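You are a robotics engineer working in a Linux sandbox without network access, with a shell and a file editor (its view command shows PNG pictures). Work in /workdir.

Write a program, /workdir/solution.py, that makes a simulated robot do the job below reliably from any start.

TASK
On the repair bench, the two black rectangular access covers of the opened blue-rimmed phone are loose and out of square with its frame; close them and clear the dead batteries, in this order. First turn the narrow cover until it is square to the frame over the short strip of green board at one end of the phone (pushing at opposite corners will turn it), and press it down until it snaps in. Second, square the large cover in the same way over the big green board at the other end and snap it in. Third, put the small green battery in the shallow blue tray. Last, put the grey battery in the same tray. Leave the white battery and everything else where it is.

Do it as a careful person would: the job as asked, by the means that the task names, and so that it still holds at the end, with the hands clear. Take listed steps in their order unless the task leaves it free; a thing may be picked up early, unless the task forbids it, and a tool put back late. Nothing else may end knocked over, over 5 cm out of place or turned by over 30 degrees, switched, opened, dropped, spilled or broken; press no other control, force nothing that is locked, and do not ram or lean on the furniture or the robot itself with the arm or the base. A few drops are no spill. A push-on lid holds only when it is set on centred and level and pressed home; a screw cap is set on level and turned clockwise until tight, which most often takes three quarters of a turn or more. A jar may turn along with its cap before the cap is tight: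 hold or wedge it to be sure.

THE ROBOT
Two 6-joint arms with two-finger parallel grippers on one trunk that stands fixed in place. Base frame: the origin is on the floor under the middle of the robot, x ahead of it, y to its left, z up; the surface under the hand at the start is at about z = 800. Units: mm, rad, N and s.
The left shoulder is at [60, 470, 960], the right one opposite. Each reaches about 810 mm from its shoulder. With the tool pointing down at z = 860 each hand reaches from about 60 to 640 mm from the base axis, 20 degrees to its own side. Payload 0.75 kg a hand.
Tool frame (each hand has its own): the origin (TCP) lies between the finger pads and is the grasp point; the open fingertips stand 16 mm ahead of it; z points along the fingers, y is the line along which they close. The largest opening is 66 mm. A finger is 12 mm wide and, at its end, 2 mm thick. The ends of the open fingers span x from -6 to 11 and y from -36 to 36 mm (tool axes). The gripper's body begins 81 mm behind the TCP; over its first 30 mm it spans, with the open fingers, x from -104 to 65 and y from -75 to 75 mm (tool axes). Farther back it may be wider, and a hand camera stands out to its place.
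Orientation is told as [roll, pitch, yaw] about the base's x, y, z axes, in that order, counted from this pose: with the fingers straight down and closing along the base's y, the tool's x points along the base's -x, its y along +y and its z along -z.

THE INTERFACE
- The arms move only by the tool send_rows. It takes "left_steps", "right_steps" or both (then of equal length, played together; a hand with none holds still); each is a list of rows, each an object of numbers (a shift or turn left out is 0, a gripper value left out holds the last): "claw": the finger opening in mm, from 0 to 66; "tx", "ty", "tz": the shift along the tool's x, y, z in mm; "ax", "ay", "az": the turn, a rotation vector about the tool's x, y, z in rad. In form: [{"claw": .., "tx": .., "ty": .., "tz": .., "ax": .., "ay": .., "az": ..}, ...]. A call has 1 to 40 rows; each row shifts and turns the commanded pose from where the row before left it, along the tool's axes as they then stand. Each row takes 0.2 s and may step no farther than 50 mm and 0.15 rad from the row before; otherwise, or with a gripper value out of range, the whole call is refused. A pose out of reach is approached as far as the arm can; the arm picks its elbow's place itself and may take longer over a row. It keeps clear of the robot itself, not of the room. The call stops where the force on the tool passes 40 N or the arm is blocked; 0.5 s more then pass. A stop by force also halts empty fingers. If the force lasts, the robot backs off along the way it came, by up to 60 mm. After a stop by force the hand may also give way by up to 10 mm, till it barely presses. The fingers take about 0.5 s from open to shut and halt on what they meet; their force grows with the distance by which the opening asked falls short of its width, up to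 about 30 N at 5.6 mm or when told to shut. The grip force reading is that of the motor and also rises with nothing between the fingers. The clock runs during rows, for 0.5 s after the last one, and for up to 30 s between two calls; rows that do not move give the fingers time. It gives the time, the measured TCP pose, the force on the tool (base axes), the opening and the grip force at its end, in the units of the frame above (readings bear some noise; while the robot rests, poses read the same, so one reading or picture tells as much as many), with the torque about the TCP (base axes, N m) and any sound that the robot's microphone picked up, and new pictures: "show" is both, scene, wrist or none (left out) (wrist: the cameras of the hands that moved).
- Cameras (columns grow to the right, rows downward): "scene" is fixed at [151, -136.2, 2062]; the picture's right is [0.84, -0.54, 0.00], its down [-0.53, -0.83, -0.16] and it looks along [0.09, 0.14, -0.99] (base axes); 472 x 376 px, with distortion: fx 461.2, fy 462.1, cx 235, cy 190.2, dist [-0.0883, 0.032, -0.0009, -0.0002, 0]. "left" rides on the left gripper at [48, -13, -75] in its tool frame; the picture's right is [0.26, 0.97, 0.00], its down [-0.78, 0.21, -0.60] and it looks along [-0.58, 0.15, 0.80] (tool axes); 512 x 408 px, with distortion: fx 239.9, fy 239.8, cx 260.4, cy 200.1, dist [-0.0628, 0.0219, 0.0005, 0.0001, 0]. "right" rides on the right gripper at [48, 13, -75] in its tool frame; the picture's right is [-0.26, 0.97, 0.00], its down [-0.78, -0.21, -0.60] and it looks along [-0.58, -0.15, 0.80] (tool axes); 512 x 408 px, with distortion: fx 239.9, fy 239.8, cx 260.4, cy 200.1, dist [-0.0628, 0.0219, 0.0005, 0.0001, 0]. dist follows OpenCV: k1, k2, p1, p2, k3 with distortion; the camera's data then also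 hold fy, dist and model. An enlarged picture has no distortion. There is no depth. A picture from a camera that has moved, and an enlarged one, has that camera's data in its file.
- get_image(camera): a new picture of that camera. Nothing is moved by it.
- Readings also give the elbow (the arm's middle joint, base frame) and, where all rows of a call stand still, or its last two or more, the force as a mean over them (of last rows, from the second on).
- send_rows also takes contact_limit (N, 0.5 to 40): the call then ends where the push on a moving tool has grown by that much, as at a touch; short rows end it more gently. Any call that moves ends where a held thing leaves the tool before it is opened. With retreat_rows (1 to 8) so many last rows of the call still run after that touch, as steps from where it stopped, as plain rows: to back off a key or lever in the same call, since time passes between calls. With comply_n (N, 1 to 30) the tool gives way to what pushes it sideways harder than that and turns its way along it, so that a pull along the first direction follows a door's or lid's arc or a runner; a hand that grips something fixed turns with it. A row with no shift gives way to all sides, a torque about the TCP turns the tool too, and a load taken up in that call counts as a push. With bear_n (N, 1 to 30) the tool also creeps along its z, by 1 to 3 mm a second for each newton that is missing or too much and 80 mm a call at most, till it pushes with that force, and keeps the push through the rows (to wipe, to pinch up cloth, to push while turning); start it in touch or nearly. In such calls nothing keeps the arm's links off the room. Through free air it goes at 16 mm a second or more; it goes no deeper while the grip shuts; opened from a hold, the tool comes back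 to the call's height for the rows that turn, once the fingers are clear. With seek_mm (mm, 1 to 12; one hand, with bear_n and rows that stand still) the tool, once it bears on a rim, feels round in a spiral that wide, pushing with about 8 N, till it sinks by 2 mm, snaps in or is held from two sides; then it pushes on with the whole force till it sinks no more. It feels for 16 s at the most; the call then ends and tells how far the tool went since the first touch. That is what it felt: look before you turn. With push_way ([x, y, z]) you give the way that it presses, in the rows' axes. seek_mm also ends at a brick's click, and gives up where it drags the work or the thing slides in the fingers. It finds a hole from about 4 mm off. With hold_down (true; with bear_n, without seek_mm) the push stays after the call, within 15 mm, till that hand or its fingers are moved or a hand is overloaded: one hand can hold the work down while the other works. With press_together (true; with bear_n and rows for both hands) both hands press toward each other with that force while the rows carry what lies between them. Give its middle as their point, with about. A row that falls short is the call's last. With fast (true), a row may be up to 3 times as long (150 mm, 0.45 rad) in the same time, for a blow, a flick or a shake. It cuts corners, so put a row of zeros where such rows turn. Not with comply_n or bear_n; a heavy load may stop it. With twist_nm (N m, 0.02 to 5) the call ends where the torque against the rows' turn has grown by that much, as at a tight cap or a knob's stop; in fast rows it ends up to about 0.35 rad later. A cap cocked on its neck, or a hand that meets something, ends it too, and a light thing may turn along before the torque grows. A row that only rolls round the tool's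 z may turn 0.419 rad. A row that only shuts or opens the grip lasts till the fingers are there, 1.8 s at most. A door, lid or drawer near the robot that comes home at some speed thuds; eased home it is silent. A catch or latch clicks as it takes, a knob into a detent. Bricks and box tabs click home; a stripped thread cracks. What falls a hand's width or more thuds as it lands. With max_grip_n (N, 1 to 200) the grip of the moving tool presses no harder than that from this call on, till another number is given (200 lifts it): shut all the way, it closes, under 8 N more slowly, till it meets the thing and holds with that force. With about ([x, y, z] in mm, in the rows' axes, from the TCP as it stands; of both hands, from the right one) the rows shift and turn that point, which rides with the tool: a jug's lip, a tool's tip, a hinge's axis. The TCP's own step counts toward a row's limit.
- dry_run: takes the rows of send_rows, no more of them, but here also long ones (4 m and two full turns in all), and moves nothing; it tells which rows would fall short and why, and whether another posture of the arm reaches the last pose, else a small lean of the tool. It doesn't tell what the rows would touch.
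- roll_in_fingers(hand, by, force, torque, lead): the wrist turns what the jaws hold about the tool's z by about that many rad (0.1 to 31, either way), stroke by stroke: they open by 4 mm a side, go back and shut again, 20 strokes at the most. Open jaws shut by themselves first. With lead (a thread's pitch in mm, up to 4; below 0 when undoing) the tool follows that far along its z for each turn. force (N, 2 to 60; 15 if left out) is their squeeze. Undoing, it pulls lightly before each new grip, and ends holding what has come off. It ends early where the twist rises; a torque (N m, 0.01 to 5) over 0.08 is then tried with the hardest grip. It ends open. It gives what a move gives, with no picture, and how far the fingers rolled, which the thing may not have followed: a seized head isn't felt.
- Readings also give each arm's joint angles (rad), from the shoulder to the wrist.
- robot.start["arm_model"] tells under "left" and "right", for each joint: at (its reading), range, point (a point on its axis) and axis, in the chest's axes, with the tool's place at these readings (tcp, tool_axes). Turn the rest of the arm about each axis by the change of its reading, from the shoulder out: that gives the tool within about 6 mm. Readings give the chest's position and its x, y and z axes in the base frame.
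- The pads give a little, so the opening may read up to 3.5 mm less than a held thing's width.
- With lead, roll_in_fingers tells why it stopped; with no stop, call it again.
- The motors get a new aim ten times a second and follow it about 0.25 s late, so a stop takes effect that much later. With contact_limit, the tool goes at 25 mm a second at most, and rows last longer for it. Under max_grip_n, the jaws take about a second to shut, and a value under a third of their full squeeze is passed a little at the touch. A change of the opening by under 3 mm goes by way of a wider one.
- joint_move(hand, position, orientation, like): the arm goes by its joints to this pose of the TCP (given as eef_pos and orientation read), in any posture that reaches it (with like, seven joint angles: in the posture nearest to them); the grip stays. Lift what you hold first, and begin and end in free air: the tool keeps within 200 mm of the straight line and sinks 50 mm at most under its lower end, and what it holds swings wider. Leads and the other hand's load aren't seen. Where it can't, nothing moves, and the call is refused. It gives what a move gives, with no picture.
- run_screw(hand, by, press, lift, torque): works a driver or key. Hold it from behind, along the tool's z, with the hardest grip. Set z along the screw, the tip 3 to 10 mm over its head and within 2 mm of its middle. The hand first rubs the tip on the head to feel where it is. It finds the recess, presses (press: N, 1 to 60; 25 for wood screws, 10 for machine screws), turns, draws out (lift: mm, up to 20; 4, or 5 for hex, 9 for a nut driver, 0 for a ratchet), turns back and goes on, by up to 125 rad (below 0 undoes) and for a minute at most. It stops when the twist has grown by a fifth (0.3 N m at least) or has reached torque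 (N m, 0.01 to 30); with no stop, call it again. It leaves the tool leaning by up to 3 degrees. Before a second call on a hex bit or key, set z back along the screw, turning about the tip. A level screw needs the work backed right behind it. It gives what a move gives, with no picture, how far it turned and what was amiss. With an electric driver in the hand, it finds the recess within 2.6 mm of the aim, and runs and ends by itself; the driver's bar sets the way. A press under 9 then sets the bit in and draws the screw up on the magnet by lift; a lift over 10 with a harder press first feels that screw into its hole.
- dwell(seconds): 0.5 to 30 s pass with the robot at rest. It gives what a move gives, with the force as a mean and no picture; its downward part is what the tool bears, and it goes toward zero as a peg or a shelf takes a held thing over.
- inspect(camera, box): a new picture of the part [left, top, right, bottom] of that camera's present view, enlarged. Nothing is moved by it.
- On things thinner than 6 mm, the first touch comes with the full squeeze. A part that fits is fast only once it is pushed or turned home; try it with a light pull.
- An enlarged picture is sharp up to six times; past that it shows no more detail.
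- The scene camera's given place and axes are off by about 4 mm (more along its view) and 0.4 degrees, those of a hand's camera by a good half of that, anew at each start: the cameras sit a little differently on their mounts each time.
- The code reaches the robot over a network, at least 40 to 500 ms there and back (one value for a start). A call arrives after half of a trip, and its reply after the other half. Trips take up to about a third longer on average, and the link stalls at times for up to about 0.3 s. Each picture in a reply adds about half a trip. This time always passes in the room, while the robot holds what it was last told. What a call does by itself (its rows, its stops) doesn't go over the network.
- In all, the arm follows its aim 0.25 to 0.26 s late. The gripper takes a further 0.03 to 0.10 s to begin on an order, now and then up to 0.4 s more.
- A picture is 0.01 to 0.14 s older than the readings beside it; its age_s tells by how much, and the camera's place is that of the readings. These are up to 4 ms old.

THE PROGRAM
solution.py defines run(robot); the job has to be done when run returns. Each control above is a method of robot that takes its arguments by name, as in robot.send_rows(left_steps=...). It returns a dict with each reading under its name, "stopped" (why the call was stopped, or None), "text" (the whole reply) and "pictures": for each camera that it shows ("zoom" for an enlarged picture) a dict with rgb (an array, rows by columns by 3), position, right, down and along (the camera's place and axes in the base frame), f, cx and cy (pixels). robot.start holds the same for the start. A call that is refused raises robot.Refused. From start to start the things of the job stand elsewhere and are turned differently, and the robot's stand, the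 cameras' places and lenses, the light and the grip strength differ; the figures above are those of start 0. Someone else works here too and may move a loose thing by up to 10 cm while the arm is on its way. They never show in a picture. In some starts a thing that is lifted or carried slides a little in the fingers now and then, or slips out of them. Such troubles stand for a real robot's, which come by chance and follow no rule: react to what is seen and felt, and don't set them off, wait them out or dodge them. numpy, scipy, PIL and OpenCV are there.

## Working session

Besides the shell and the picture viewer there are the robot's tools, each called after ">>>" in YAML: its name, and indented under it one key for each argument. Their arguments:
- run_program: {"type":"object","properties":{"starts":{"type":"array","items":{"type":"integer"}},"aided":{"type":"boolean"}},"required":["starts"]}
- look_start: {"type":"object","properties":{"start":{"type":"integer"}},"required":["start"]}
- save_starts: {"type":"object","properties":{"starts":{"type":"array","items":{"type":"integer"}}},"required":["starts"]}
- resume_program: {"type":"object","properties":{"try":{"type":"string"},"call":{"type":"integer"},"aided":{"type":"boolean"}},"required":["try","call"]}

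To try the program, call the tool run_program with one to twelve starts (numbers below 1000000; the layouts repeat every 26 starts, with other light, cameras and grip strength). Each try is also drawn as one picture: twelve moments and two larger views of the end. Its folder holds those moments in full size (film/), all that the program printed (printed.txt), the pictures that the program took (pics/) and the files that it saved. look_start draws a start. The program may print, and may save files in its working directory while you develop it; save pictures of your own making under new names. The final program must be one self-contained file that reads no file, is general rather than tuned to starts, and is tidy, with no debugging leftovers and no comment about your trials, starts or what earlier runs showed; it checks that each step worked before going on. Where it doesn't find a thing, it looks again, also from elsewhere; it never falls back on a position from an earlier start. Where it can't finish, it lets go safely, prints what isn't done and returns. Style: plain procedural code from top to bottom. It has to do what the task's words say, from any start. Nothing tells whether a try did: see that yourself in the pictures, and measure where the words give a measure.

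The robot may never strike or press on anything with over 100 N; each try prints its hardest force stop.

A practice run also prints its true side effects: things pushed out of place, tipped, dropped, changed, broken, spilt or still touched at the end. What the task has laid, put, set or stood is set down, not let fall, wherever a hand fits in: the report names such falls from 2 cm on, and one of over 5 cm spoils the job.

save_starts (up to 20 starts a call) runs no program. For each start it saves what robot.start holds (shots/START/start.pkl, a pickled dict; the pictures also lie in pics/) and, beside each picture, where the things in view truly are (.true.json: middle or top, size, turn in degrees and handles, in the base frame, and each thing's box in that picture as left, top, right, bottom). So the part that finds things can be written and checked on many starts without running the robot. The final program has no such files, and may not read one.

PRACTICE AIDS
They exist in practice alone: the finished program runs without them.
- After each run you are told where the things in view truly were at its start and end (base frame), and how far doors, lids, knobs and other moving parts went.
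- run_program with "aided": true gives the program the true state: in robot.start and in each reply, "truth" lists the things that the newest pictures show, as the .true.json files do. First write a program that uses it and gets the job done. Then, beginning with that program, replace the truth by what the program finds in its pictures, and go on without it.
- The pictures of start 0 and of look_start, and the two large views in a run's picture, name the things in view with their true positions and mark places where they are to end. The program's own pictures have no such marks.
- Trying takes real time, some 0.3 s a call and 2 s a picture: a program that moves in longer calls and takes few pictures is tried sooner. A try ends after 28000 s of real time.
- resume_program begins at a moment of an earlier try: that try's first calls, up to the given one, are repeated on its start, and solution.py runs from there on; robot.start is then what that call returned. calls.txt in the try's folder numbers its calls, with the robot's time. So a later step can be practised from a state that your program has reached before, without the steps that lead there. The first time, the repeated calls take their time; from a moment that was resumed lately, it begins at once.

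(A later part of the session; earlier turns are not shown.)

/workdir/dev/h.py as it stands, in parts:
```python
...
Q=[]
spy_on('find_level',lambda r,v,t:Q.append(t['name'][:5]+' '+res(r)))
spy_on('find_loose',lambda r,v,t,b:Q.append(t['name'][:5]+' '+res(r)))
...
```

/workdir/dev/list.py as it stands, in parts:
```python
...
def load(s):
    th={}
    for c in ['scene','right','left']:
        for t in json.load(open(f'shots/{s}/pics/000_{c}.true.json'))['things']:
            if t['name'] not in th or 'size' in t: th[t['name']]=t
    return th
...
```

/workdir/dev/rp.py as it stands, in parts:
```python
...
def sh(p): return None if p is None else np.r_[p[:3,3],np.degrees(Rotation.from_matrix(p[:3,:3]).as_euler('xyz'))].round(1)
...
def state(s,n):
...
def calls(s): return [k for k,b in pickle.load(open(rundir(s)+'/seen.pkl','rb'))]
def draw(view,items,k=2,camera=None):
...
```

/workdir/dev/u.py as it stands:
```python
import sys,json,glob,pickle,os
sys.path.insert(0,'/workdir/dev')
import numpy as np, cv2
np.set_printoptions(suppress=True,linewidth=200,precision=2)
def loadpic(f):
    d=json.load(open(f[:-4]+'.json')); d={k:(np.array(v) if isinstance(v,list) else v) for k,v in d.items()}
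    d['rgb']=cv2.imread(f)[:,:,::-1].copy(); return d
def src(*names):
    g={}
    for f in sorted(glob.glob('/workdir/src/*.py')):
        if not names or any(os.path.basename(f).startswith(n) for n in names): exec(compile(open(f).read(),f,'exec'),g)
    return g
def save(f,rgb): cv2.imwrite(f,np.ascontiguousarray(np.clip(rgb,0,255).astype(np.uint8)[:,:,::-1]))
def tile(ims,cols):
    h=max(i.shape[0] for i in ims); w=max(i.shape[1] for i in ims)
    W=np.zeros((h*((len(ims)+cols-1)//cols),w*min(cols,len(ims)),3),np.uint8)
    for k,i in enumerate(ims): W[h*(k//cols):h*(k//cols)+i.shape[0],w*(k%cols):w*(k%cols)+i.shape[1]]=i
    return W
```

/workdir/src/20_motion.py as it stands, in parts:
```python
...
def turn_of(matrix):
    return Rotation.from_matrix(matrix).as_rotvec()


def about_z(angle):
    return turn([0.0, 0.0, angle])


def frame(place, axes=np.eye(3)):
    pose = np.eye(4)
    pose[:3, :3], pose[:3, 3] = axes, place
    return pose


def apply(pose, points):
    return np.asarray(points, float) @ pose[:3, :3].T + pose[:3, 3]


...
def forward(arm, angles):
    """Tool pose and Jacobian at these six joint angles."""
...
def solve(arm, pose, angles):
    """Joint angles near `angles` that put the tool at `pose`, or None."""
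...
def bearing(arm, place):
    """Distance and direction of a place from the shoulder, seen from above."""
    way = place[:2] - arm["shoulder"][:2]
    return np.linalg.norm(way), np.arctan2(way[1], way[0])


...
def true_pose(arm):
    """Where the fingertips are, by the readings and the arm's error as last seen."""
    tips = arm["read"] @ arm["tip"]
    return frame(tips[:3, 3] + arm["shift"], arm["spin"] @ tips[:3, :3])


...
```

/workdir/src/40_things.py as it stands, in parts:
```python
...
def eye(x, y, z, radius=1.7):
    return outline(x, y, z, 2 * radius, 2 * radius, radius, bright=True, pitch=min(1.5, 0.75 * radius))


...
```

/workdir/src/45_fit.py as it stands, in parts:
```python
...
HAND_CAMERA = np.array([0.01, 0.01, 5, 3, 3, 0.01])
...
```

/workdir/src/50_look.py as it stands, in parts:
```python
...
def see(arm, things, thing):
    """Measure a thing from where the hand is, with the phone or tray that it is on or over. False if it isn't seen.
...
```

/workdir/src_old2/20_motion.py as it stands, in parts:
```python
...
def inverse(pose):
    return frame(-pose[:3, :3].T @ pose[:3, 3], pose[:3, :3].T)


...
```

>>> run_program:
  starts: [261,262,264,271]

```text
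start 261: the program crashed; ended at 15 s after 5 calls; force stops 0; side effects: none; picture: runs/025_start261/film.png
truly, at the start (base frame, mm): blue opened phone middle [460.0, -101.0, 804.0], turned 18.0 degrees; old green battery middle [345.0, 51.0, 802.0], turned -1.0 degrees; shallow blue tray middle [513.0, 109.0, 806.0], turned -94.0 degrees; worn grey battery middle [356.0, 205.0, 802.0], turned -135.0 degrees; board cover middle [458.0, -44.0, 809.0], turned 84.0 degrees; speaker cover middle [476.0, -147.0, 806.0], turned -16.0 degrees; long tweezers middle [689.0, -153.0, 807.0], turned -88.0 degrees; brass precision screwdriver middle [685.0, -129.0, 809.0], turned -94.0 degrees; new white battery middle [650.0, -270.0, 806.0], turned -90.0 degrees; work board middle [715.0, -100.0, 802.0], turned -90.0 degrees; blue back cover middle [695.0, 50.0, 805.0], turned -93.0 degrees; full glue tube middle [698.0, -205.0, 812.0], turned -90.0 degrees
truly, at the end (base frame, mm): blue opened phone middle [460.0, -101.0, 804.0], turned 18.0 degrees; old green battery middle [345.0, 51.0, 802.0], turned -1.0 degrees; shallow blue tray middle [513.0, 109.0, 806.0], turned -94.0 degrees; worn grey battery middle [356.0, 205.0, 802.0], turned -135.0 degrees; board cover middle [458.0, -44.0, 809.0], turned 84.0 degrees; speaker cover middle [476.0, -147.0, 806.0], turned -16.0 degrees; long tweezers middle [689.0, -153.0, 807.0], turned -88.0 degrees; brass precision screwdriver middle [685.0, -129.0, 809.0], turned -94.0 degrees; work board middle [715.0, -100.0, 802.0], turned -90.0 degrees; new white battery middle [650.0, -270.0, 806.0], turned -90.0 degrees; full glue tube middle [698.0, -205.0, 812.0], turned -90.0 degrees; blue back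 cover middle [695.0, 50.0, 805.0], turned -93.0 degrees; orange opening pick middle [799.0, -157.0, 804.0], turned -70.0 degrees; red probe lead middle [548.0, 559.0, 802.0]; rubber band middle [810.0, -105.0, 805.0]; rubber band middle [810.0, -40.0, 805.0]
truly, parts that move: tool drawer slides from 0 (shut) to 340 (open) mm: 0 at the start, 0 to 0 on the way, 0 at the end
Traceback (most recent call last):
  File "solution.py", line 1179, in run
    try: _run(G['robot'])
         ~~~~^^^^^^^^^^^^
  File "solution.py", line 1115, in run
    while steps and attempt(arms, things, *steps[0], times=8):
                    ~~~~~~~^^^^^^^^^^^^^^^^^^^^^^^^^^^^^^^^^^
  File "solution.py", line 1103, in attempt
    step(arms, things, things.get(key))
    ~~~~^^^^^^^^^^^^^^^^^^^^^^^^^^^^^^^
  File "solution.py", line 1144, in new
    try: r=old(*a,**k)
           ~~~^^^^^^^^
  File "solution.py", line 1033, in close_cover
    look_over(arms, things, cover)
    ~~~~~~~~~^^^^^^^^^^^^^^^^^^^^^
  File "solution.py", line 815, in look_over
    if see(hover(arms, (base if thing["pose"] is None else thing)["pose"], height), things, thing):
       ~~~^^^^^^^^^^^^^^^^^^^^^^^^^^^^^^^^^^^^^^^^^^^^^^^^^^^^^^^^^^^^^^^^^^^^^^^^^^^^^^^^^^^^^^^^
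  File "solution.py", line 1144, in new
    try: r=old(*a,**k)
           ~~~^^^^^^^^
  File "solution.py", line 732, in see
    found = find_level(hiding(view, [corners(rider, rider["pose"], 0.0 if rider["hand"] else 1.5) for rider in known]), base, doubt)
  File "solution.py", line 1148, in new
    if after: after(r,*a,**k)
              ~~~~~^^^^^^^^^^
TypeError: <lambda>() takes 3 positional arguments but 4 were given

start 262: the program crashed; ended at 17 s after 5 calls; force stops 0; side effects: none; picture: runs/025_start262/film.png
truly, at the start (base frame, mm): blue opened phone middle [435.0, -120.0, 804.0], turned -133.0 degrees; old green battery middle [326.0, 135.0, 802.0], turned -164.0 degrees; shallow blue tray middle [463.0, 123.0, 806.0], turned -82.0 degrees; worn grey battery middle [368.0, 240.0, 802.0], turned -92.0 degrees; speaker cover middle [399.0, -87.0, 806.0], turned -168.0 degrees; board cover middle [464.0, -169.0, 809.0], turned -67.0 degrees; board brush middle [620.0, 305.0, 807.0], turned -90.0 degrees; long tweezers middle [639.0, -153.0, 807.0], turned -88.0 degrees; red probe lead middle [498.0, 559.0, 802.0]; brass precision screwdriver middle [635.0, -129.0, 809.0], turned -94.0 degrees; black probe lead middle [526.0, 560.0, 802.0]; blue back cover middle [645.0, 50.0, 805.0], turned -93.0 degrees; work board middle [665.0, -100.0, 802.0], turned -90.0 degrees; new white battery middle [600.0, -270.0, 806.0], turned -90.0 degrees; iron cord middle [707.0, 203.0, 807.0]; full glue tube middle [648.0, -205.0, 812.0], turned -90.0 degrees
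truly, at the end (base frame, mm): blue opened phone middle [435.0, -120.0, 804.0], turned -133.0 degrees; old green battery middle [326.0, 135.0, 802.0], turned -164.0 degrees; shallow blue tray middle [463.0, 123.0, 806.0], turned -82.0 degrees; worn grey battery middle [368.0, 240.0, 802.0], turned -92.0 degrees; speaker cover middle [399.0, -87.0, 806.0], turned -168.0 degrees; board cover middle [464.0, -169.0, 809.0], turned -67.0 degrees; long tweezers middle [639.0, -153.0, 807.0], turned -88.0 degrees; brass precision screwdriver middle [635.0, -129.0, 809.0], turned -94.0 degrees; new white battery middle [600.0, -270.0, 806.0], turned -90.0 degrees; full glue tube middle [648.0, -205.0, 812.0], turned -90.0 degrees; work board middle [665.0, -100.0, 802.0], turned -90.0 degrees; blue back cover middle [645.0, 50.0, 805.0], turned -93.0 degrees; red probe lead middle [498.0, 559.0, 802.0]; orange opening pick middle [749.0, -157.0, 804.0], turned -70.0 degrees; black probe lead middle [526.0, 560.0, 802.0]; replacement display middle [640.0, -365.0, 801.0], turned -90.0 degrees
truly, parts that move: tool drawer slides from 0 (shut) to 340 (open) mm: 0 at the start, 0 to 0 on the way, 0 at the end
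Traceback (most recent call last):
  File "solution.py", line 1179, in run
    try: _run(G['robot'])
         ~~~~^^^^^^^^^^^^
  File "solution.py", line 1115, in run
    while steps and attempt(arms, things, *steps[0], times=8):
                    ~~~~~~~^^^^^^^^^^^^^^^^^^^^^^^^^^^^^^^^^^
  File "solution.py", line 1103, in attempt
    step(arms, things, things.get(key))
    ~~~~^^^^^^^^^^^^^^^^^^^^^^^^^^^^^^^
  File "solution.py", line 1144, in new
    try: r=old(*a,**k)
           ~~~^^^^^^^^
  File "solution.py", line 1033, in close_cover
    look_over(arms, things, cover)
    ~~~~~~~~~^^^^^^^^^^^^^^^^^^^^^
  File "solution.py", line 815, in look_over
    if see(hover(arms, (base if thing["pose"] is None else thing)["pose"], height), things, thing):
       ~~~^^^^^^^^^^^^^^^^^^^^^^^^^^^^^^^^^^^^^^^^^^^^^^^^^^^^^^^^^^^^^^^^^^^^^^^^^^^^^^^^^^^^^^^^
  File "solution.py", line 1144, in new
    try: r=old(*a,**k)
           ~~~^^^^^^^^
  File "solution.py", line 732, in see
    found = find_level(hiding(view, [corners(rider, rider["pose"], 0.0 if rider["hand"] else 1.5) for rider in known]), base, doubt)
  File "solution.py", line 1148, in new
    if after: after(r,*a,**k)
              ~~~~~^^^^^^^^^^
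TypeError: <lambda>() takes 3 positional arguments but 4 were given

start 264: the program crashed; ended at 14 s after 5 calls; force stops 0; side effects: none; picture: runs/025_start264/film.png
truly, at the start (base frame, mm): blue opened phone middle [431.0, -85.0, 804.0], turned 26.0 degrees; old green battery middle [295.0, 14.0, 802.0], turned -110.0 degrees; shallow blue tray middle [478.0, 106.0, 806.0], turned 2.0 degrees; worn grey battery middle [284.0, 209.0, 802.0], turned 39.0 degrees; speaker cover middle [453.0, -128.0, 806.0], turned -8.0 degrees; board cover middle [421.0, -29.0, 809.0], turned 92.0 degrees; new white battery middle [600.0, -220.0, 806.0], turned -90.0 degrees; long tweezers middle [639.0, -103.0, 807.0], turned -88.0 degrees; full glue tube middle [648.0, -155.0, 812.0], turned -90.0 degrees; brass precision screwdriver middle [635.0, -79.0, 809.0], turned -94.0 degrees; work board middle [665.0, -50.0, 802.0], turned -90.0 degrees; replacement display middle [640.0, -315.0, 801.0], turned -90.0 degrees; board brush middle [620.0, 355.0, 807.0], turned -90.0 degrees; blue back cover middle [645.0, 100.0, 805.0], turned -93.0 degrees
truly, at the end (base frame, mm): blue opened phone middle [431.0, -85.0, 804.0], turned 26.0 degrees; old green battery middle [295.0, 14.0, 802.0], turned -110.0 degrees; shallow blue tray middle [478.0, 106.0, 806.0], turned 2.0 degrees; worn grey battery middle [284.0, 209.0, 802.0], turned 39.0 degrees; board cover middle [421.0, -29.0, 809.0], turned 92.0 degrees; speaker cover middle [453.0, -128.0, 806.0], turned -8.0 degrees; long tweezers middle [639.0, -103.0, 807.0], turned -88.0 degrees; brass precision screwdriver middle [635.0, -79.0, 809.0], turned -94.0 degrees; new white battery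 middle [600.0, -220.0, 806.0], turned -90.0 degrees; full glue tube middle [648.0, -155.0, 812.0], turned -90.0 degrees; work board middle [665.0, -50.0, 802.0], turned -90.0 degrees; blue back cover middle [645.0, 100.0, 805.0], turned -93.0 degrees; orange opening pick middle [749.0, -107.0, 804.0], turned -70.0 degrees; replacement display middle [640.0, -315.0, 801.0], turned -90.0 degrees; rubber band middle [760.0, -55.0, 805.0]; red probe lead middle [498.0, 609.0, 802.0]
truly, parts that move: tool drawer slides from 0 (shut) to 340 (open) mm: 0 at the start, 0 to 0 on the way, 0 at the end
Traceback (most recent call last):
  File "solution.py", line 1179, in run
    try: _run(G['robot'])
         ~~~~^^^^^^^^^^^^
  File "solution.py", line 1115, in run
    while steps and attempt(arms, things, *steps[0], times=8):
                    ~~~~~~~^^^^^^^^^^^^^^^^^^^^^^^^^^^^^^^^^^
  File "solution.py", line 1103, in attempt
    step(arms, things, things.get(key))
    ~~~~^^^^^^^^^^^^^^^^^^^^^^^^^^^^^^^
  File "solution.py", line 1144, in new
    try: r=old(*a,**k)
           ~~~^^^^^^^^
  File "solution.py", line 1033, in close_cover
    look_over(arms, things, cover)
    ~~~~~~~~~^^^^^^^^^^^^^^^^^^^^^
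  File "solution.py", line 815, in look_over
    if see(hover(arms, (base if thing["pose"] is None else thing)["pose"], height), things, thing):
       ~~~^^^^^^^^^^^^^^^^^^^^^^^^^^^^^^^^^^^^^^^^^^^^^^^^^^^^^^^^^^^^^^^^^^^^^^^^^^^^^^^^^^^^^^^^
  File "solution.py", line 1144, in new
    try: r=old(*a,**k)
           ~~~^^^^^^^^
  File "solution.py", line 732, in see
    found = find_level(hiding(view, [corners(rider, rider["pose"], 0.0 if rider["hand"] else 1.5) for rider in known]), base, doubt)
  File "solution.py", line 1148, in new
    if after: after(r,*a,**k)
              ~~~~~^^^^^^^^^^
TypeError: <lambda>() takes 3 positional arguments but 4 were given

start 271: the program crashed; ended at 17 s after 5 calls; force stops 0; side effects: none; picture: runs/025_start271/film.png
truly, at the start (base frame, mm): blue opened phone middle [484.0, -81.0, 804.0], turned -168.0 degrees; old green battery middle [339.0, 51.0, 802.0], turned -101.0 degrees; shallow blue tray middle [525.0, 98.0, 806.0], turned 176.0 degrees; worn grey battery middle [392.0, 188.0, 802.0], turned -27.0 degrees; speaker cover middle [473.0, -33.0, 806.0], turned 157.0 degrees; board cover middle [479.0, -138.0, 809.0], turned -102.0 degrees; board brush middle [670.0, 355.0, 807.0], turned -90.0 degrees; blue back cover middle [695.0, 100.0, 805.0], turned -93.0 degrees; iron cord middle [757.0, 253.0, 807.0]; red probe lead middle [548.0, 609.0, 802.0]; tool drawer middle [487.0, 511.0, 669.0], slid to 0.0 (shut 0.0, open 340.0); black probe lead middle [576.0, 610.0, 802.0]
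truly, at the end (base frame, mm): blue opened phone middle [484.0, -81.0, 804.0], turned -168.0 degrees; old green battery middle [339.0, 51.0, 802.0], turned -101.0 degrees; shallow blue tray middle [525.0, 98.0, 806.0], turned 176.0 degrees; worn grey battery middle [392.0, 188.0, 802.0], turned -27.0 degrees; board cover middle [479.0, -138.0, 809.0], turned -102.0 degrees; speaker cover middle [473.0, -33.0, 806.0], turned 157.0 degrees; long tweezers middle [689.0, -103.0, 807.0], turned -88.0 degrees; new white battery middle [650.0, -220.0, 806.0], turned -90.0 degrees; brass precision screwdriver middle [685.0, -79.0, 809.0], turned -94.0 degrees; full glue tube middle [698.0, -155.0, 812.0], turned -90.0 degrees; work board middle [715.0, -50.0, 802.0], turned -90.0 degrees; blue back cover middle [695.0, 100.0, 805.0], turned -93.0 degrees; replacement display middle [690.0, -315.0, 801.0], turned -90.0 degrees; orange opening pick middle [799.0, -107.0, 804.0], turned -70.0 degrees; rubber band middle [810.0, -55.0, 805.0]; screw dish middle [795.0, -210.0, 810.0], turned -90.0 degrees
truly, parts that move: tool drawer slides from 0 (shut) to 340 (open) mm: 0 at the start, 0 to 0 on the way, 0 at the end
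Traceback (most recent call last):
  File "solution.py", line 1179, in run
    try: _run(G['robot'])
         ~~~~^^^^^^^^^^^^
  File "solution.py", line 1115, in run
    while steps and attempt(arms, things, *steps[0], times=8):
                    ~~~~~~~^^^^^^^^^^^^^^^^^^^^^^^^^^^^^^^^^^
  File "solution.py", line 1103, in attempt
    step(arms, things, things.get(key))
    ~~~~^^^^^^^^^^^^^^^^^^^^^^^^^^^^^^^
  File "solution.py", line 1144, in new
    try: r=old(*a,**k)
           ~~~^^^^^^^^
  File "solution.py", line 1033, in close_cover
    look_over(arms, things, cover)
    ~~~~~~~~~^^^^^^^^^^^^^^^^^^^^^
  File "solution.py", line 815, in look_over
    if see(hover(arms, (base if thing["pose"] is None else thing)["pose"], height), things, thing):
       ~~~^^^^^^^^^^^^^^^^^^^^^^^^^^^^^^^^^^^^^^^^^^^^^^^^^^^^^^^^^^^^^^^^^^^^^^^^^^^^^^^^^^^^^^^^
  File "solution.py", line 1144, in new
    try: r=old(*a,**k)
           ~~~^^^^^^^^
  File "solution.py", line 732, in see
    found = find_level(hiding(view, [corners(rider, rider["pose"], 0.0 if rider["hand"] else 1.5) for rider in known]), base, doubt)
  File "solution.py", line 1148, in new
    if after: after(r,*a,**k)
              ~~~~~^^^^^^^^^^
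TypeError: <lambda>() takes 3 positional arguments but 4 were given
```

```bash
cd /workdir && sed -i "s/spy_on('find_level',lambda r,v,t:/spy_on('find_level',lambda r,v,t,*a:/" dev/h.py && dev/mk dev/none.py && python3 -m pyflakes solution.py 2>&1 | head; cat > dev/smoke.py <<'E'
# offline check of the harness on stored looks
import sys; sys.path.insert(0,'/workdir/dev')
import rp, os, runpy
os.chdir('/tmp'); g=runpy.run_path('/workdir/solution.py')
class R: n=0
g['G']['robot']=R()
for n in (5,18,182):
    arm,T,t=rp.state('228',n); print(g['see'](arm,T,t))
E
python3 dev/smoke.py
```

```text
python3.13: No module named pyflakes
True
True
True
```

>>> run_program:
  starts: [287,288,290,297]

```text
start 287: the program ran to its end; ended at 319 s after 162 calls; force stops 0; side effects: none; picture: runs/026_start287/film.png
truly, at the start (base frame, mm): blue opened phone middle [460.0, -101.0, 804.0], turned 18.0 degrees; old green battery middle [345.0, 51.0, 802.0], turned -1.0 degrees; shallow blue tray middle [513.0, 109.0, 806.0], turned -94.0 degrees; worn grey battery middle [356.0, 205.0, 802.0], turned -135.0 degrees; board cover middle [458.0, -45.0, 809.0], turned 84.0 degrees; speaker cover middle [476.0, -147.0, 806.0], turned -16.0 degrees; board brush middle [670.0, 305.0, 807.0], turned -90.0 degrees; red probe lead middle [548.0, 559.0, 802.0]; black probe lead middle [576.0, 560.0, 802.0]; tool drawer middle [487.0, 461.0, 669.0], slid to 0.0 (shut 0.0, open 340.0); iron cord middle [757.0, 203.0, 807.0]
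truly, at the end (base frame, mm): blue opened phone middle [451.0, -109.0, 804.0], turned 16.0 degrees; old green battery middle [461.0, 121.0, 806.0], turned -7.0 degrees; shallow blue tray middle [503.0, 115.0, 806.0], turned -97.0 degrees; worn grey battery middle [531.0, 107.0, 806.0], turned 83.0 degrees; red probe lead middle [548.0, 559.0, 802.0]; black probe lead middle [576.0, 560.0, 802.0]; speaker cover middle [469.0, -172.0, 805.0], turned 16.0 degrees; new white battery middle [650.0, -270.0, 806.0], turned -90.0 degrees; silver phone middle [690.0, -455.0, 804.0], turned -87.0 degrees; board brush middle [670.0, 305.0, 807.0], turned -90.0 degrees; replacement display middle [690.0, -365.0, 801.0], turned -90.0 degrees; board cover middle [438.0, -63.0, 805.0], turned 16.0 degrees
truly, parts that move: tool drawer slides from 0 (shut) to 340 (open) mm: 0 at the start, 0 to 0 on the way, 0 at the end
Setback: the left hand cannot reach [650.  48. 846.].
Setback: the left hand cannot reach [686.  36. 846.].
Setback: the left hand cannot reach [655.  63. 847.].
All done.

start 288: the program ran to its end; ended at 198 s after 112 calls; force stops 0; side effects: none; picture: runs/026_start288/film.png
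truly, at the start (base frame, mm): blue opened phone middle [435.0, -120.0, 804.0], turned -133.0 degrees; old green battery middle [326.0, 135.0, 802.0], turned -164.0 degrees; shallow blue tray middle [463.0, 123.0, 806.0], turned -82.0 degrees; worn grey battery middle [368.0, 240.0, 802.0], turned -92.0 degrees; speaker cover middle [399.0, -87.0, 806.0], turned -168.0 degrees; board cover middle [464.0, -169.0, 809.0], turned -67.0 degrees; long tweezers middle [639.0, -153.0, 807.0], turned -88.0 degrees; board brush middle [620.0, 305.0, 807.0], turned -90.0 degrees
truly, at the end (base frame, mm): blue opened phone middle [435.0, -118.0, 804.0], turned -133.0 degrees; old green battery middle [424.0, 115.0, 806.0], turned -173.0 degrees; shallow blue tray middle [463.0, 120.0, 806.0], turned -82.0 degrees; worn grey battery middle [485.0, 124.0, 806.0], turned -82.0 degrees; red probe lead middle [498.0, 559.0, 802.0]; silver phone middle [640.0, -455.0, 804.0], turned -87.0 degrees; new white battery middle [600.0, -270.0, 806.0], turned -90.0 degrees; board cover middle [469.0, -151.0, 805.0], turned -133.0 degrees; replacement display middle [640.0, -365.0, 801.0], turned -90.0 degrees; board brush middle [620.0, 305.0, 807.0], turned -90.0 degrees; blue cleaning cloth middle [644.0, -568.0, 801.0]; speaker cover middle [387.0, -73.0, 805.0], turned -133.0 degrees; full glue tube middle [648.0, -205.0, 812.0], turned -90.0 degrees
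truly, parts that move: tool drawer slides from 0 (shut) to 340 (open) mm: 0 at the start, 0 to 0 on the way, 0 at the end
All done.

start 290: the program ran to its end; ended at 239 s after 120 calls; force stops 0; side effects: none; picture: runs/026_start290/film.png
truly, at the start (base frame, mm): blue opened phone middle [431.0, -85.0, 804.0], turned 26.0 degrees; old green battery middle [295.0, 14.0, 802.0], turned -110.0 degrees; shallow blue tray middle [478.0, 106.0, 806.0], turned 2.0 degrees; worn grey battery middle [284.0, 209.0, 802.0], turned 39.0 degrees; speaker cover middle [453.0, -128.0, 806.0], turned -8.0 degrees; board cover middle [421.0, -29.0, 809.0], turned 92.0 degrees; new white battery middle [600.0, -220.0, 806.0], turned -90.0 degrees; long tweezers middle [639.0, -103.0, 807.0], turned -88.0 degrees; full glue tube middle [648.0, -155.0, 812.0], turned -90.0 degrees; brass precision screwdriver middle [635.0, -79.0, 809.0], turned -94.0 degrees; work board middle [665.0, -50.0, 802.0], turned -90.0 degrees; replacement display middle [640.0, -315.0, 801.0], turned -90.0 degrees; blue back cover middle [645.0, 100.0, 805.0], turned -93.0 degrees; board brush middle [620.0, 355.0, 807.0], turned -90.0 degrees
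truly, at the end (base frame, mm): blue opened phone middle [431.0, -86.0, 804.0], turned 27.0 degrees; old green battery middle [476.0, 144.0, 806.0], turned -89.0 degrees; shallow blue tray middle [478.0, 106.0, 806.0], turned 2.0 degrees; worn grey battery middle [479.0, 83.0, 806.0], turned -89.0 degrees; silver phone middle [640.0, -405.0, 804.0], turned -87.0 degrees; speaker cover middle [461.0, -144.0, 805.0], turned 27.0 degrees; blue cleaning cloth middle [644.0, -518.0, 801.0]; replacement display middle [640.0, -315.0, 801.0], turned -90.0 degrees; new white battery middle [600.0, -220.0, 806.0], turned -90.0 degrees
truly, parts that move: tool drawer slides from 0 (shut) to 340 (open) mm: 0 at the start, 0 to 0 on the way, 0 at the end; tare key slides from 0 (shut) to 2 (open) mm: -0 at the start, -0 to -0 on the way, -0 at the end
All done.

start 297: the program ran to its end; ended at 473 s after 207 calls; force stops 0; side effects: none; picture: runs/026_start297/film.png
truly, at the start (base frame, mm): blue opened phone middle [484.0, -81.0, 804.0], turned -168.0 degrees; old green battery middle [339.0, 51.0, 802.0], turned -101.0 degrees; shallow blue tray middle [525.0, 98.0, 806.0], turned 176.0 degrees; worn grey battery middle [392.0, 188.0, 802.0], turned -27.0 degrees; speaker cover middle [473.0, -33.0, 806.0], turned 157.0 degrees; board cover middle [479.0, -138.0, 809.0], turned -102.0 degrees
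truly, at the end (base frame, mm): blue opened phone middle [472.0, -95.0, 804.0], turned -173.0 degrees; old green battery middle [528.0, 136.0, 806.0], turned -94.0 degrees; shallow blue tray middle [526.0, 97.0, 806.0], turned 176.0 degrees; worn grey battery middle [523.0, 74.0, 806.0], turned -95.0 degrees; red probe lead middle [548.0, 609.0, 802.0]; black probe lead middle [576.0, 610.0, 802.0]; board cover middle [478.0, -142.0, 805.0], turned -173.0 degrees; board brush middle [670.0, 355.0, 807.0], turned -90.0 degrees; silver phone middle [690.0, -405.0, 804.0], turned -87.0 degrees; replacement display middle [690.0, -315.0, 801.0], turned -90.0 degrees; new white battery middle [650.0, -220.0, 806.0], turned -90.0 degrees; blue cleaning cloth middle [694.0, -518.0, 801.0]
truly, parts that move: tool drawer slides from 0 (shut) to 340 (open) mm: 0 at the start, 0 to 0 on the way, 0 at the end
Setback: the right hand was stopped: stopped in row 6 (right hand): the held thing left the tool; the commanded pose is now the measured one.
All done.
```

```bash
cd /workdir; dev/lg 287
```

```text
tips right [3.9 -1.1 18 ]
tips left [2.6 -0.9 14 ]
== narrow cover 0 t 0
survey 3 (any phone 0.68/1/0.09) (any tray 0.97/1/0.09) (any green 1.00/1/0.14) (any grey 1.00/1/0.05) [([459.7, -92.6, 18.8]), ([346.2, 58.
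 5 r z860.6 phone 0.87/0.87/0.16 narro 1.00/0.99/0.00 large 0.90/0.58/0.00 rel [0.7 17.4 0 -34.6] base [459.1 -103 15.2]
plan right [0 0 180] [-66 0] [525 517]
 7 r z846.9 phone 0.92/0.79/0.18 narro 1.00/1/0.00 rel [0.8 17.3 0 -34.6] base [462.7 -100.7 15.2]
 9 r z819.2 phone 0.96/0.68/0.18 narro 0.98/1/0.00 rel [0.9 17.2 0 -34.5] base [462.4 -100.2 15 ]
 arrive x1 [-0.7 1 -0.2] z804.1
 15 r H z821.5 phone 0.90/0.47/0.19 narro 0.95/0.91/0.00 rel [1.5 1.5 18.8 -0.3 -1.3 0.3] base [462.9 -100.7 14.9]
 arrive x3 [0.1 0.4 0.5] z809.8
 19 r H z810.4 phone 0.90/0.42/0.18 narro 0.96/0.91/0.00 rel [0.3 0.1 7.6 0.5 0.4 -0.6] base [462.4 -100.3 15 ]
 24 r z849.5 phone 0.96/0.63/0.20 narro 1.00/1/0.00 rel [0.1 0.2 0 -0.1] base [463.6 -100.7 15 ]
 26 r z819.0 phone 0.93/0.60/0.19 narro 1.00/1/0.00 rel [0.1 0 0 -0.2] base [462.4 -100.5 15.1]
 HEARD 28 snap
 arrive x1 [-0.6 0.3 0.1] z807.8
 press 6 28
 32 r z858.9 phone 0.97/0.64/0.20 narro 1.00/1/0.00 rel [0.2 0.3 0 -0.1] base [463.7 -100.8 15.1]
== large cover 32 t 63.7
 34 r z860.2 phone 0.90/0.54/0.14 large 0.95/1/0.00 rel [16.6 7.4 3.4 0 0 65.9] base [458.4 -104.2 15.1]
plan right [0 0 0] [47.2 0 ] [591 574]
slide phone [-16.42 -15.08 0 ]
 36 r z855.8 phone 0.92/0.86/0.16 [459.6 -103.8 800 0 0 15 ]
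 42 r z857.8 phone 0.92/0.89/0.14 [451.7 -110.8 800 0 0 13 ]
 44 r z862.2 phone 0.94/0.51/0.14 large 0.92/1/0.00 rel [16.4 6.9 3.4 0 0 65.6] base [449.6 -110.9 13.2]
plan right [0 0 0] [47.2 0 ] [581 564]
 46 r z854.9 phone 1.00/0.31/0.17 large 0.88/1/0.00 rel [16.6 6.5 3.4 0 0 65.5] base [448.6 -109.8 13.4]
 48 r z821.0 phone 1.00/0.28/0.17 large 0.84/1/0.00 rel [16.4 6.7 3.4 0 0 65.4] base [448.5 -110.2 13.3]
 arrive x2 [0.3 -0.2 0 ] z808.0
 55 r H z817.1 phone 1.00/0.33/0.25 large 0.85/1/0.00 rel [-0.7 1.1 13.6 0 0.9 0.2] base [447.9 -111.3 13.1]
 arrive x5 [-0.1 0.4 0.5] z809.8
 61 r H z810.5 phone 1.00/0.33/0.25 large 0.85/1/0.00 rel [-0 0.3 7 0 -0.1 0.1] base [447.8 -111.2 13.1]
 66 r z851.3 phone 1.00/0.63/0.15 large 0.88/1/0.00 rel [0.3 -0.3 0 0 ] base [447.9 -110.9 13 ]
 68 r z819.0 phone 1.00/0.56/0.16 large 0.79/1/0.00 rel [0.4 -0.3 0 -0.1] base [447.8 -111.2 13.1]
 HEARD 70 snap
 arrive x1 [-0.5 -0.5 -1.2] z807.8
 press 6 70
 74 r z858.1 phone 1.00/0.61/0.15 large 0.91/1/0.00 rel [-0.3 -0.2 0 -0.1] base [448.2 -111.1 13.1]
== green battery 74 t 135.9
 77 l z854.5 green 1.00/1/0.04 [352.4 63.6 800 0 0 -0.9]
plan left [0 14.3 180 ] [38.5 -90 ] [490 520]
 79 l z847.4 green 0.92/1/0.09 [352.6 69.2 800 0 0 0.1]
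 81 l z815.7 green 0.88/1/0.10 [353.8 69.2 800 0 0 0.5]
 arrive x4 [1.4 1 0.3] z802.4
 90 l H z823.2 tray 1.00/0.27/0.07 green 0.85/0.86/0.12 rel [-6.2 43 20.7 0.2 -0.3 -90.3] base [517.1 124.4 86.6]
 arrive x3 [0.5 0 -1.3] z810.3
 94 l H z809.0 tray 1.00/0.39/0.08 green 0.72/0.86/0.11 rel [0.4 39 6.6 0 -0.1 -90.4] base [517.7 124.3 86.5]
 99 l z860.2 tray 0.98/0.53/0.07 green 0.96/1/0.08 rel [1.5 39.1 7.5 -0.1 2.4 -90.3] base [516.8 122.4 86.4]
== grey battery 99 t 187.9
 101 l z857.7 grey 0.95/1/0.03 [359 213.8 800 0 0 -135 ]
plan left [-0 25.8 90 ] [-23.5 0 ] [505 535]
 103 l z842.9 grey 0.95/1/0.06 [359.1 209.9 800 0 0 -135 ]
 105 l z818.0 grey 1.00/1/0.04 [359.4 210.6 800 0 0 -134.9]
 arrive x1 [-0.4 -0.6 0.6] z803.8
 111 l H z824.3 (any tray 0.95/0.31/0.25) tray 0.95/0.31/0.25 grey 0.76/0.89/0.05 rel [-107.2 59.1 20 -0.1 -0.4 85.6] base [649.9 62.8 1 ] e
!! SETBACK 111 the left hand cannot reach [650 48 846]
== grey battery 115 t 226.7
 117 l z858.5 grey 0.99/0.64/0.03 [537.7 110.7 800 0 0 84.8]
plan left [0 34.4 90 ] [-22 90] [516 654]
slide tray [-37.03 25.56 0 ]
 119 l z860.5 (any tray 0.94/0.33/0.25) tray 0.94/0.33/0.25 [686.5 34 800 0 0 86.4]
!! SETBACK 119 the left hand cannot reach [686 36 846]
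== grey battery 119 t 237.1
 121 l z861.0 grey 0.99/0.74/0.03 [538.3 110.9 800 0 0 84.8]
plan left [0 34.4 90 ] [23.5 0 ] [516 661]
slide tray [-36.93 25.71 0 ]
 123 l z857.3 (any tray 0.79/0.34/0.25) tray 0.79/0.34/0.25 [655.6 61.4 800 0 0 89.7]
!! SETBACK 123 the left hand cannot reach [655 63 847]
== grey battery 123 t 246.4
 125 l z858.0 grey 0.99/0.72/0.03 [538.1 111.2 800 0 0 84.9]
plan left [0 34.4 90 ] [-23.5 0 ] [515 661]
slide tray [-37.11 25.46 0 ]
 127 l z860.0 (any tray 0.79/0.77/0.06) tray 0.79/0.77/0.06 [516 119.8 800 0 0 85.2]
 133 l z869.6 tray 0.89/0.68/0.05 [481.5 136.9 800 0 0 85.8]
 135 l z859.3 tray 0.96/0.77/0.08 grey 0.84/1/0.05 rel [4 -18.3 3.7 0 0 -0.4] base [484 129.9 84.8]
plan left [-0 14.3 90 ] [-23.5 0 ] [532 540]
 137 l z851.2 (any tray 0.76/0.79/0.08) tray 0.76/0.79/0.08 grey 0.81/1/0.04 rel [2 -16.1 3.7 0 0 -0.5] base [487.4 138.2 85.7]
 139 l z822.8 tray 0.97/0.69/0.08 grey 0.84/1/0.05 rel [3.3 -17.7 3.7 0 0 -0.6] base [486.2 137.4 85.9]
 arrive x2 [0.8 0.4 0.6] z806.1
 146 l H z822.3 tray 0.97/0.70/0.08 grey 0.78/0.89/0.05 rel [-0.1 -24.3 19.3 -0.1 0 0.2] base [486.5 137.5 86.1]
 arrive x1 [-0.3 -0.4 -1.7] z815.5
 148 l H z813.5 tray 0.96/0.67/0.08 grey 0.65/0.90/0.06 rel [-1 -22.7 10.5 0.1 0.2 0.4] base [486.3 137.8 86 ]
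 153 l z860.4 tray 0.97/0.79/0.08 grey 0.84/1/0.06 rel [-1.4 -23 3.7 0 0 0.1] base [484.7 137.2 85.9]
slide tray [34.51 -17.05 0 ]
 155 l z851.7 tray 0.95/0.68/0.08 [485.2 132.8 800 0 0 84.8]
 161 l z865.5 tray 1.00/0.58/0.07 [508.7 125.8 800 0 0 83.1]
END calls 162 t 318.5 cpu 37
```

```bash
cd /workdir && python3 dev/rp.py 287:111 287:119 287:127 287:99
```

```text
287:111 True
287:119 True
287:127 True
287:99 True
```

View /workdir/dev/m.png

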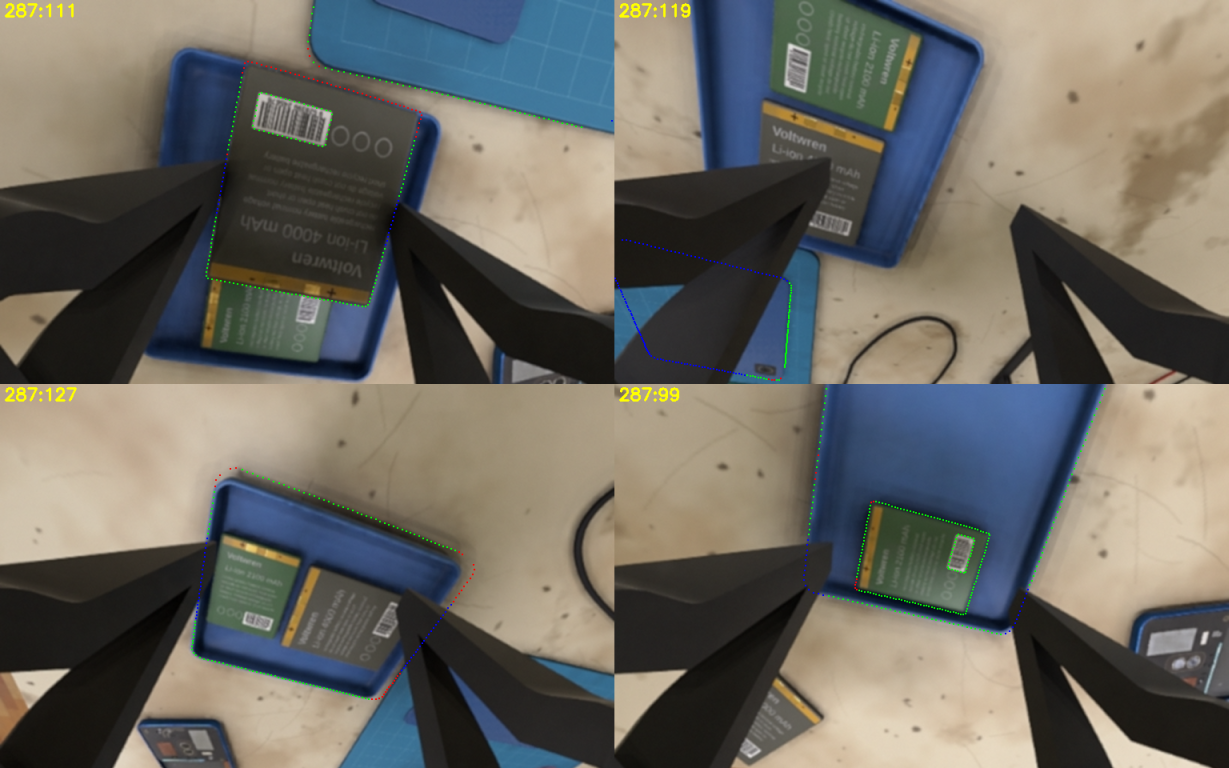

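```bash
cd /workdir && cat > dev/tr.py <<'E'
# trace the fits of one look
from rp import *
g=see.__globals__; old=g['fit']; L=[]
def f(view,thing,guess,doubt,cd,re):
    r=old(view,thing,guess,doubt,cd,re); d=r['camera']@inverse(view['pose'])
    if len(L)<int(sys.argv[2]): print(len(L),thing['name'][:5],len(re),'cd%.1f'%cd[2],'guess',sh(guess)[[0,1,5]],'->',sh(r['pose'])[[0,1,2,5]],'%.2f/%.2f/%.2f'%(r['match'],r['shown'],r['colour']),'cam z%.1f'%(apply(d,view['pivot'])[2]-view['pivot'][2]),np.degrees(turn_of(d[:3,:3]))[:2].round(1))
    L.append((view,thing,guess,r)); return r
g['fit']=f
s,n=sys.argv[1].split(':'); arm,T,t=state(s,int(n)); print(see(arm,T,t))
ims=[]
for i in map(int,sys.argv[3:]):
    v,th,guess,r=L[i]; ims+= [draw(v,[(th,guess)],k=1.2),draw(dict(v,picture=v['picture']),[(th,r['pose'])],k=1.2,camera=r['camera'])]
if ims: save('dev/m.png',tile(ims,2))
E
python3 dev/tr.py 287:111 8 0; E='s/x/x/' W=200 dev/lg 287 77 111 | grep -o '^ [0-9]* l\|err.*' | paste - - 
```

```text
0 tray 9 cd2.1 guess [516.8 122.4  86.4] -> [514.5 120.4 800.   87. ] 0.25/0.52/0.07 cam z0.1 [-0.1  0.2]
1 tray 7 cd2.1 guess [519.1 134.3  84.9] -> [517.1 133.4 800.   86.6] 0.35/0.70/0.25 cam z0.0 [ 0. -0.]
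2 tray 7 cd2.1 guess [530.9 130.5  84.9] -> [530.1 131.8 800.   87.1] 0.40/0.54/0.25 cam z-0.0 [-1.2  0.8]
3 tray 7 cd2.1 guess [516.8 122.4  86.4] -> [514.5 120.4 800.   87. ] 0.25/0.52/0.07 cam z0.1 [-0.1  0.2]
4 tray 7 cd5.0 guess [517.7 135.9  84.9] -> [515.6 135.3 800.   85.9] 0.31/0.57/0.14 cam z0.1 [-0.9 -1.3]
5 tray 7 cd5.0 guess [531.2 135.   87.8] -> [532.7 133.7 800.   87.2] 0.41/0.50/0.86 cam z-0.0 [-1.2  1.2]
6 tray 7 cd5.0 guess [520.3 129.7  84.9] -> [518.6 131.1 800.   86.7] 0.37/0.71/0.25 cam z0.4 [0.2 0. ]
7 tray 7 cd5.0 guess [524.  117.4  92.2] -> [522.4 117.4 800.   93.7] 0.25/0.57/0.04 cam z2.4 [-0.   0.3]
True
 77 l	err [-2.5 -2.3 -4.9] 
 79 l	err [-0.8 -2.3 -4 ] 
 81 l	err [-0.3 -2.5 -3.9] 
 90 l	err [1.1 -2.5 -4.3] 
 94 l	err [1.1 -2.3 -4.5] 
 99 l	err [1.8 -2.3 -4.8] 
 101 l	err [-2 -1.4 -5.1] 
 103 l	err [-9.3 -1 -5.5] 
 105 l	err [-9.7 -0.8 -5.5] 
 111 l	err [-9.9 -0.7 -5.4] 
```

View /workdir/dev/m.png

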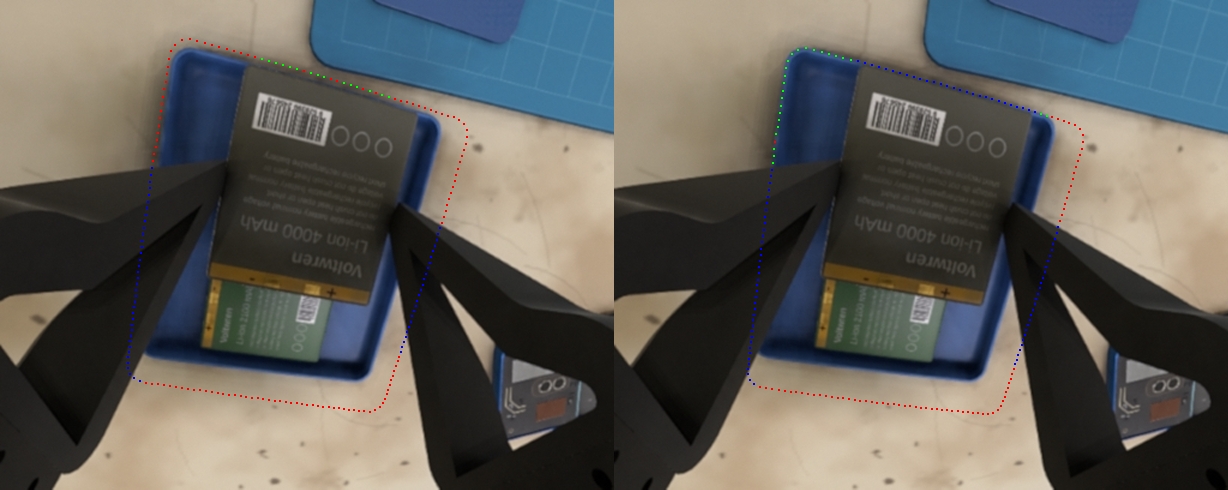

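```bash
cd /workdir && cat > dev/x4.py <<'E'
from rp import *
g=see.__globals__; Q=[]
old=g['find_level']
def new(v,t,*a):
    r=old(v,t,HAND_CAMERA); Q.append(r); return r
g['find_level']=new; g['find_loose']=lambda *a:{'pose':a[1]['pose']} if a[1]['pose'] is not None else None
D=[]
for s in ['208','210','219','223','228','287','288','290','297','8','12','23']:
    for n in calls(s):
        arm,T,t=state(s,n)
        if np.abs(arm['spin']@arm['spin'].T-np.eye(3)).max()>1e-3: continue
        Q.clear(); see(arm,T,t); r=Q[0]
        if r and r['match']>0.9 and r['shown']>0.5 and r['colour']<0.24:
            arm.pop('robot'); D.append((s,n,arm,true_pose(arm)))
pickle.dump(D,open('dev/AE.pkl','wb')); print(len(D))
E
python3 dev/x4.py
cat > dev/x5.py <<'E'
from rp import *
D=pickle.load(open('dev/AE.pkl','rb')); E={k:[] for k in 'abcd'}; last={}
for s,n,arm,tips in D:
    k=(s,arm['side']); p=last.get(k); last[k]=(arm,tips)
    if not p or np.abs(p[0]['angles']-arm['angles'])[:5].max()<0.25: continue
    a0,t0=p; W=frame(arm['wrist']); tip=arm['tip']
    def pred(P,swing):
        r0,w0,r=a0['read']@P,t0@inverse(tip)@P,arm['read']@P
        S=about_z(bearing(arm,(arm['read']@W)[:3,3])[1]-bearing(arm,(a0['read']@W)[:3,3])[1]) if swing else np.eye(3)
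        return frame(r[:3,3]+S@(w0-r0)[:3,3],S@w0[:3,:3]@r0[:3,:3].T@S.T@r[:3,:3])@inverse(P)@tip
    q=solve(a0,t0@inverse(tip),a0['angles'])
    ps={'a':pred(tip,0),'b':pred(W,0),'c':pred(W,1),'d':forward(arm,arm['angles']+q-a0['angles'])[0]@tip}
    for m,P in ps.items(): E[m].append(np.r_[P[2,3]-tips[2,3],np.degrees(turn_of(P[:3,:3]@tips[:3,:3].T))[:2]])
for m in E: e=np.array(E[m]); print(m,len(e),'rms',np.sqrt((e**2).mean(0)),'max',np.abs(e).max(0))
E
python3 dev/x5.py
```

```text
236
a 55 rms [2.59 1.05 0.65] max [9.13 2.93 2.03]
b 55 rms [1.47 1.05 0.65] max [5.5  2.93 2.03]
c 55 rms [1.43 0.99 0.56] max [5.08 2.94 1.65]
d 55 rms [1.64 0.81 0.63] max [3.99 2.09 1.83]
```

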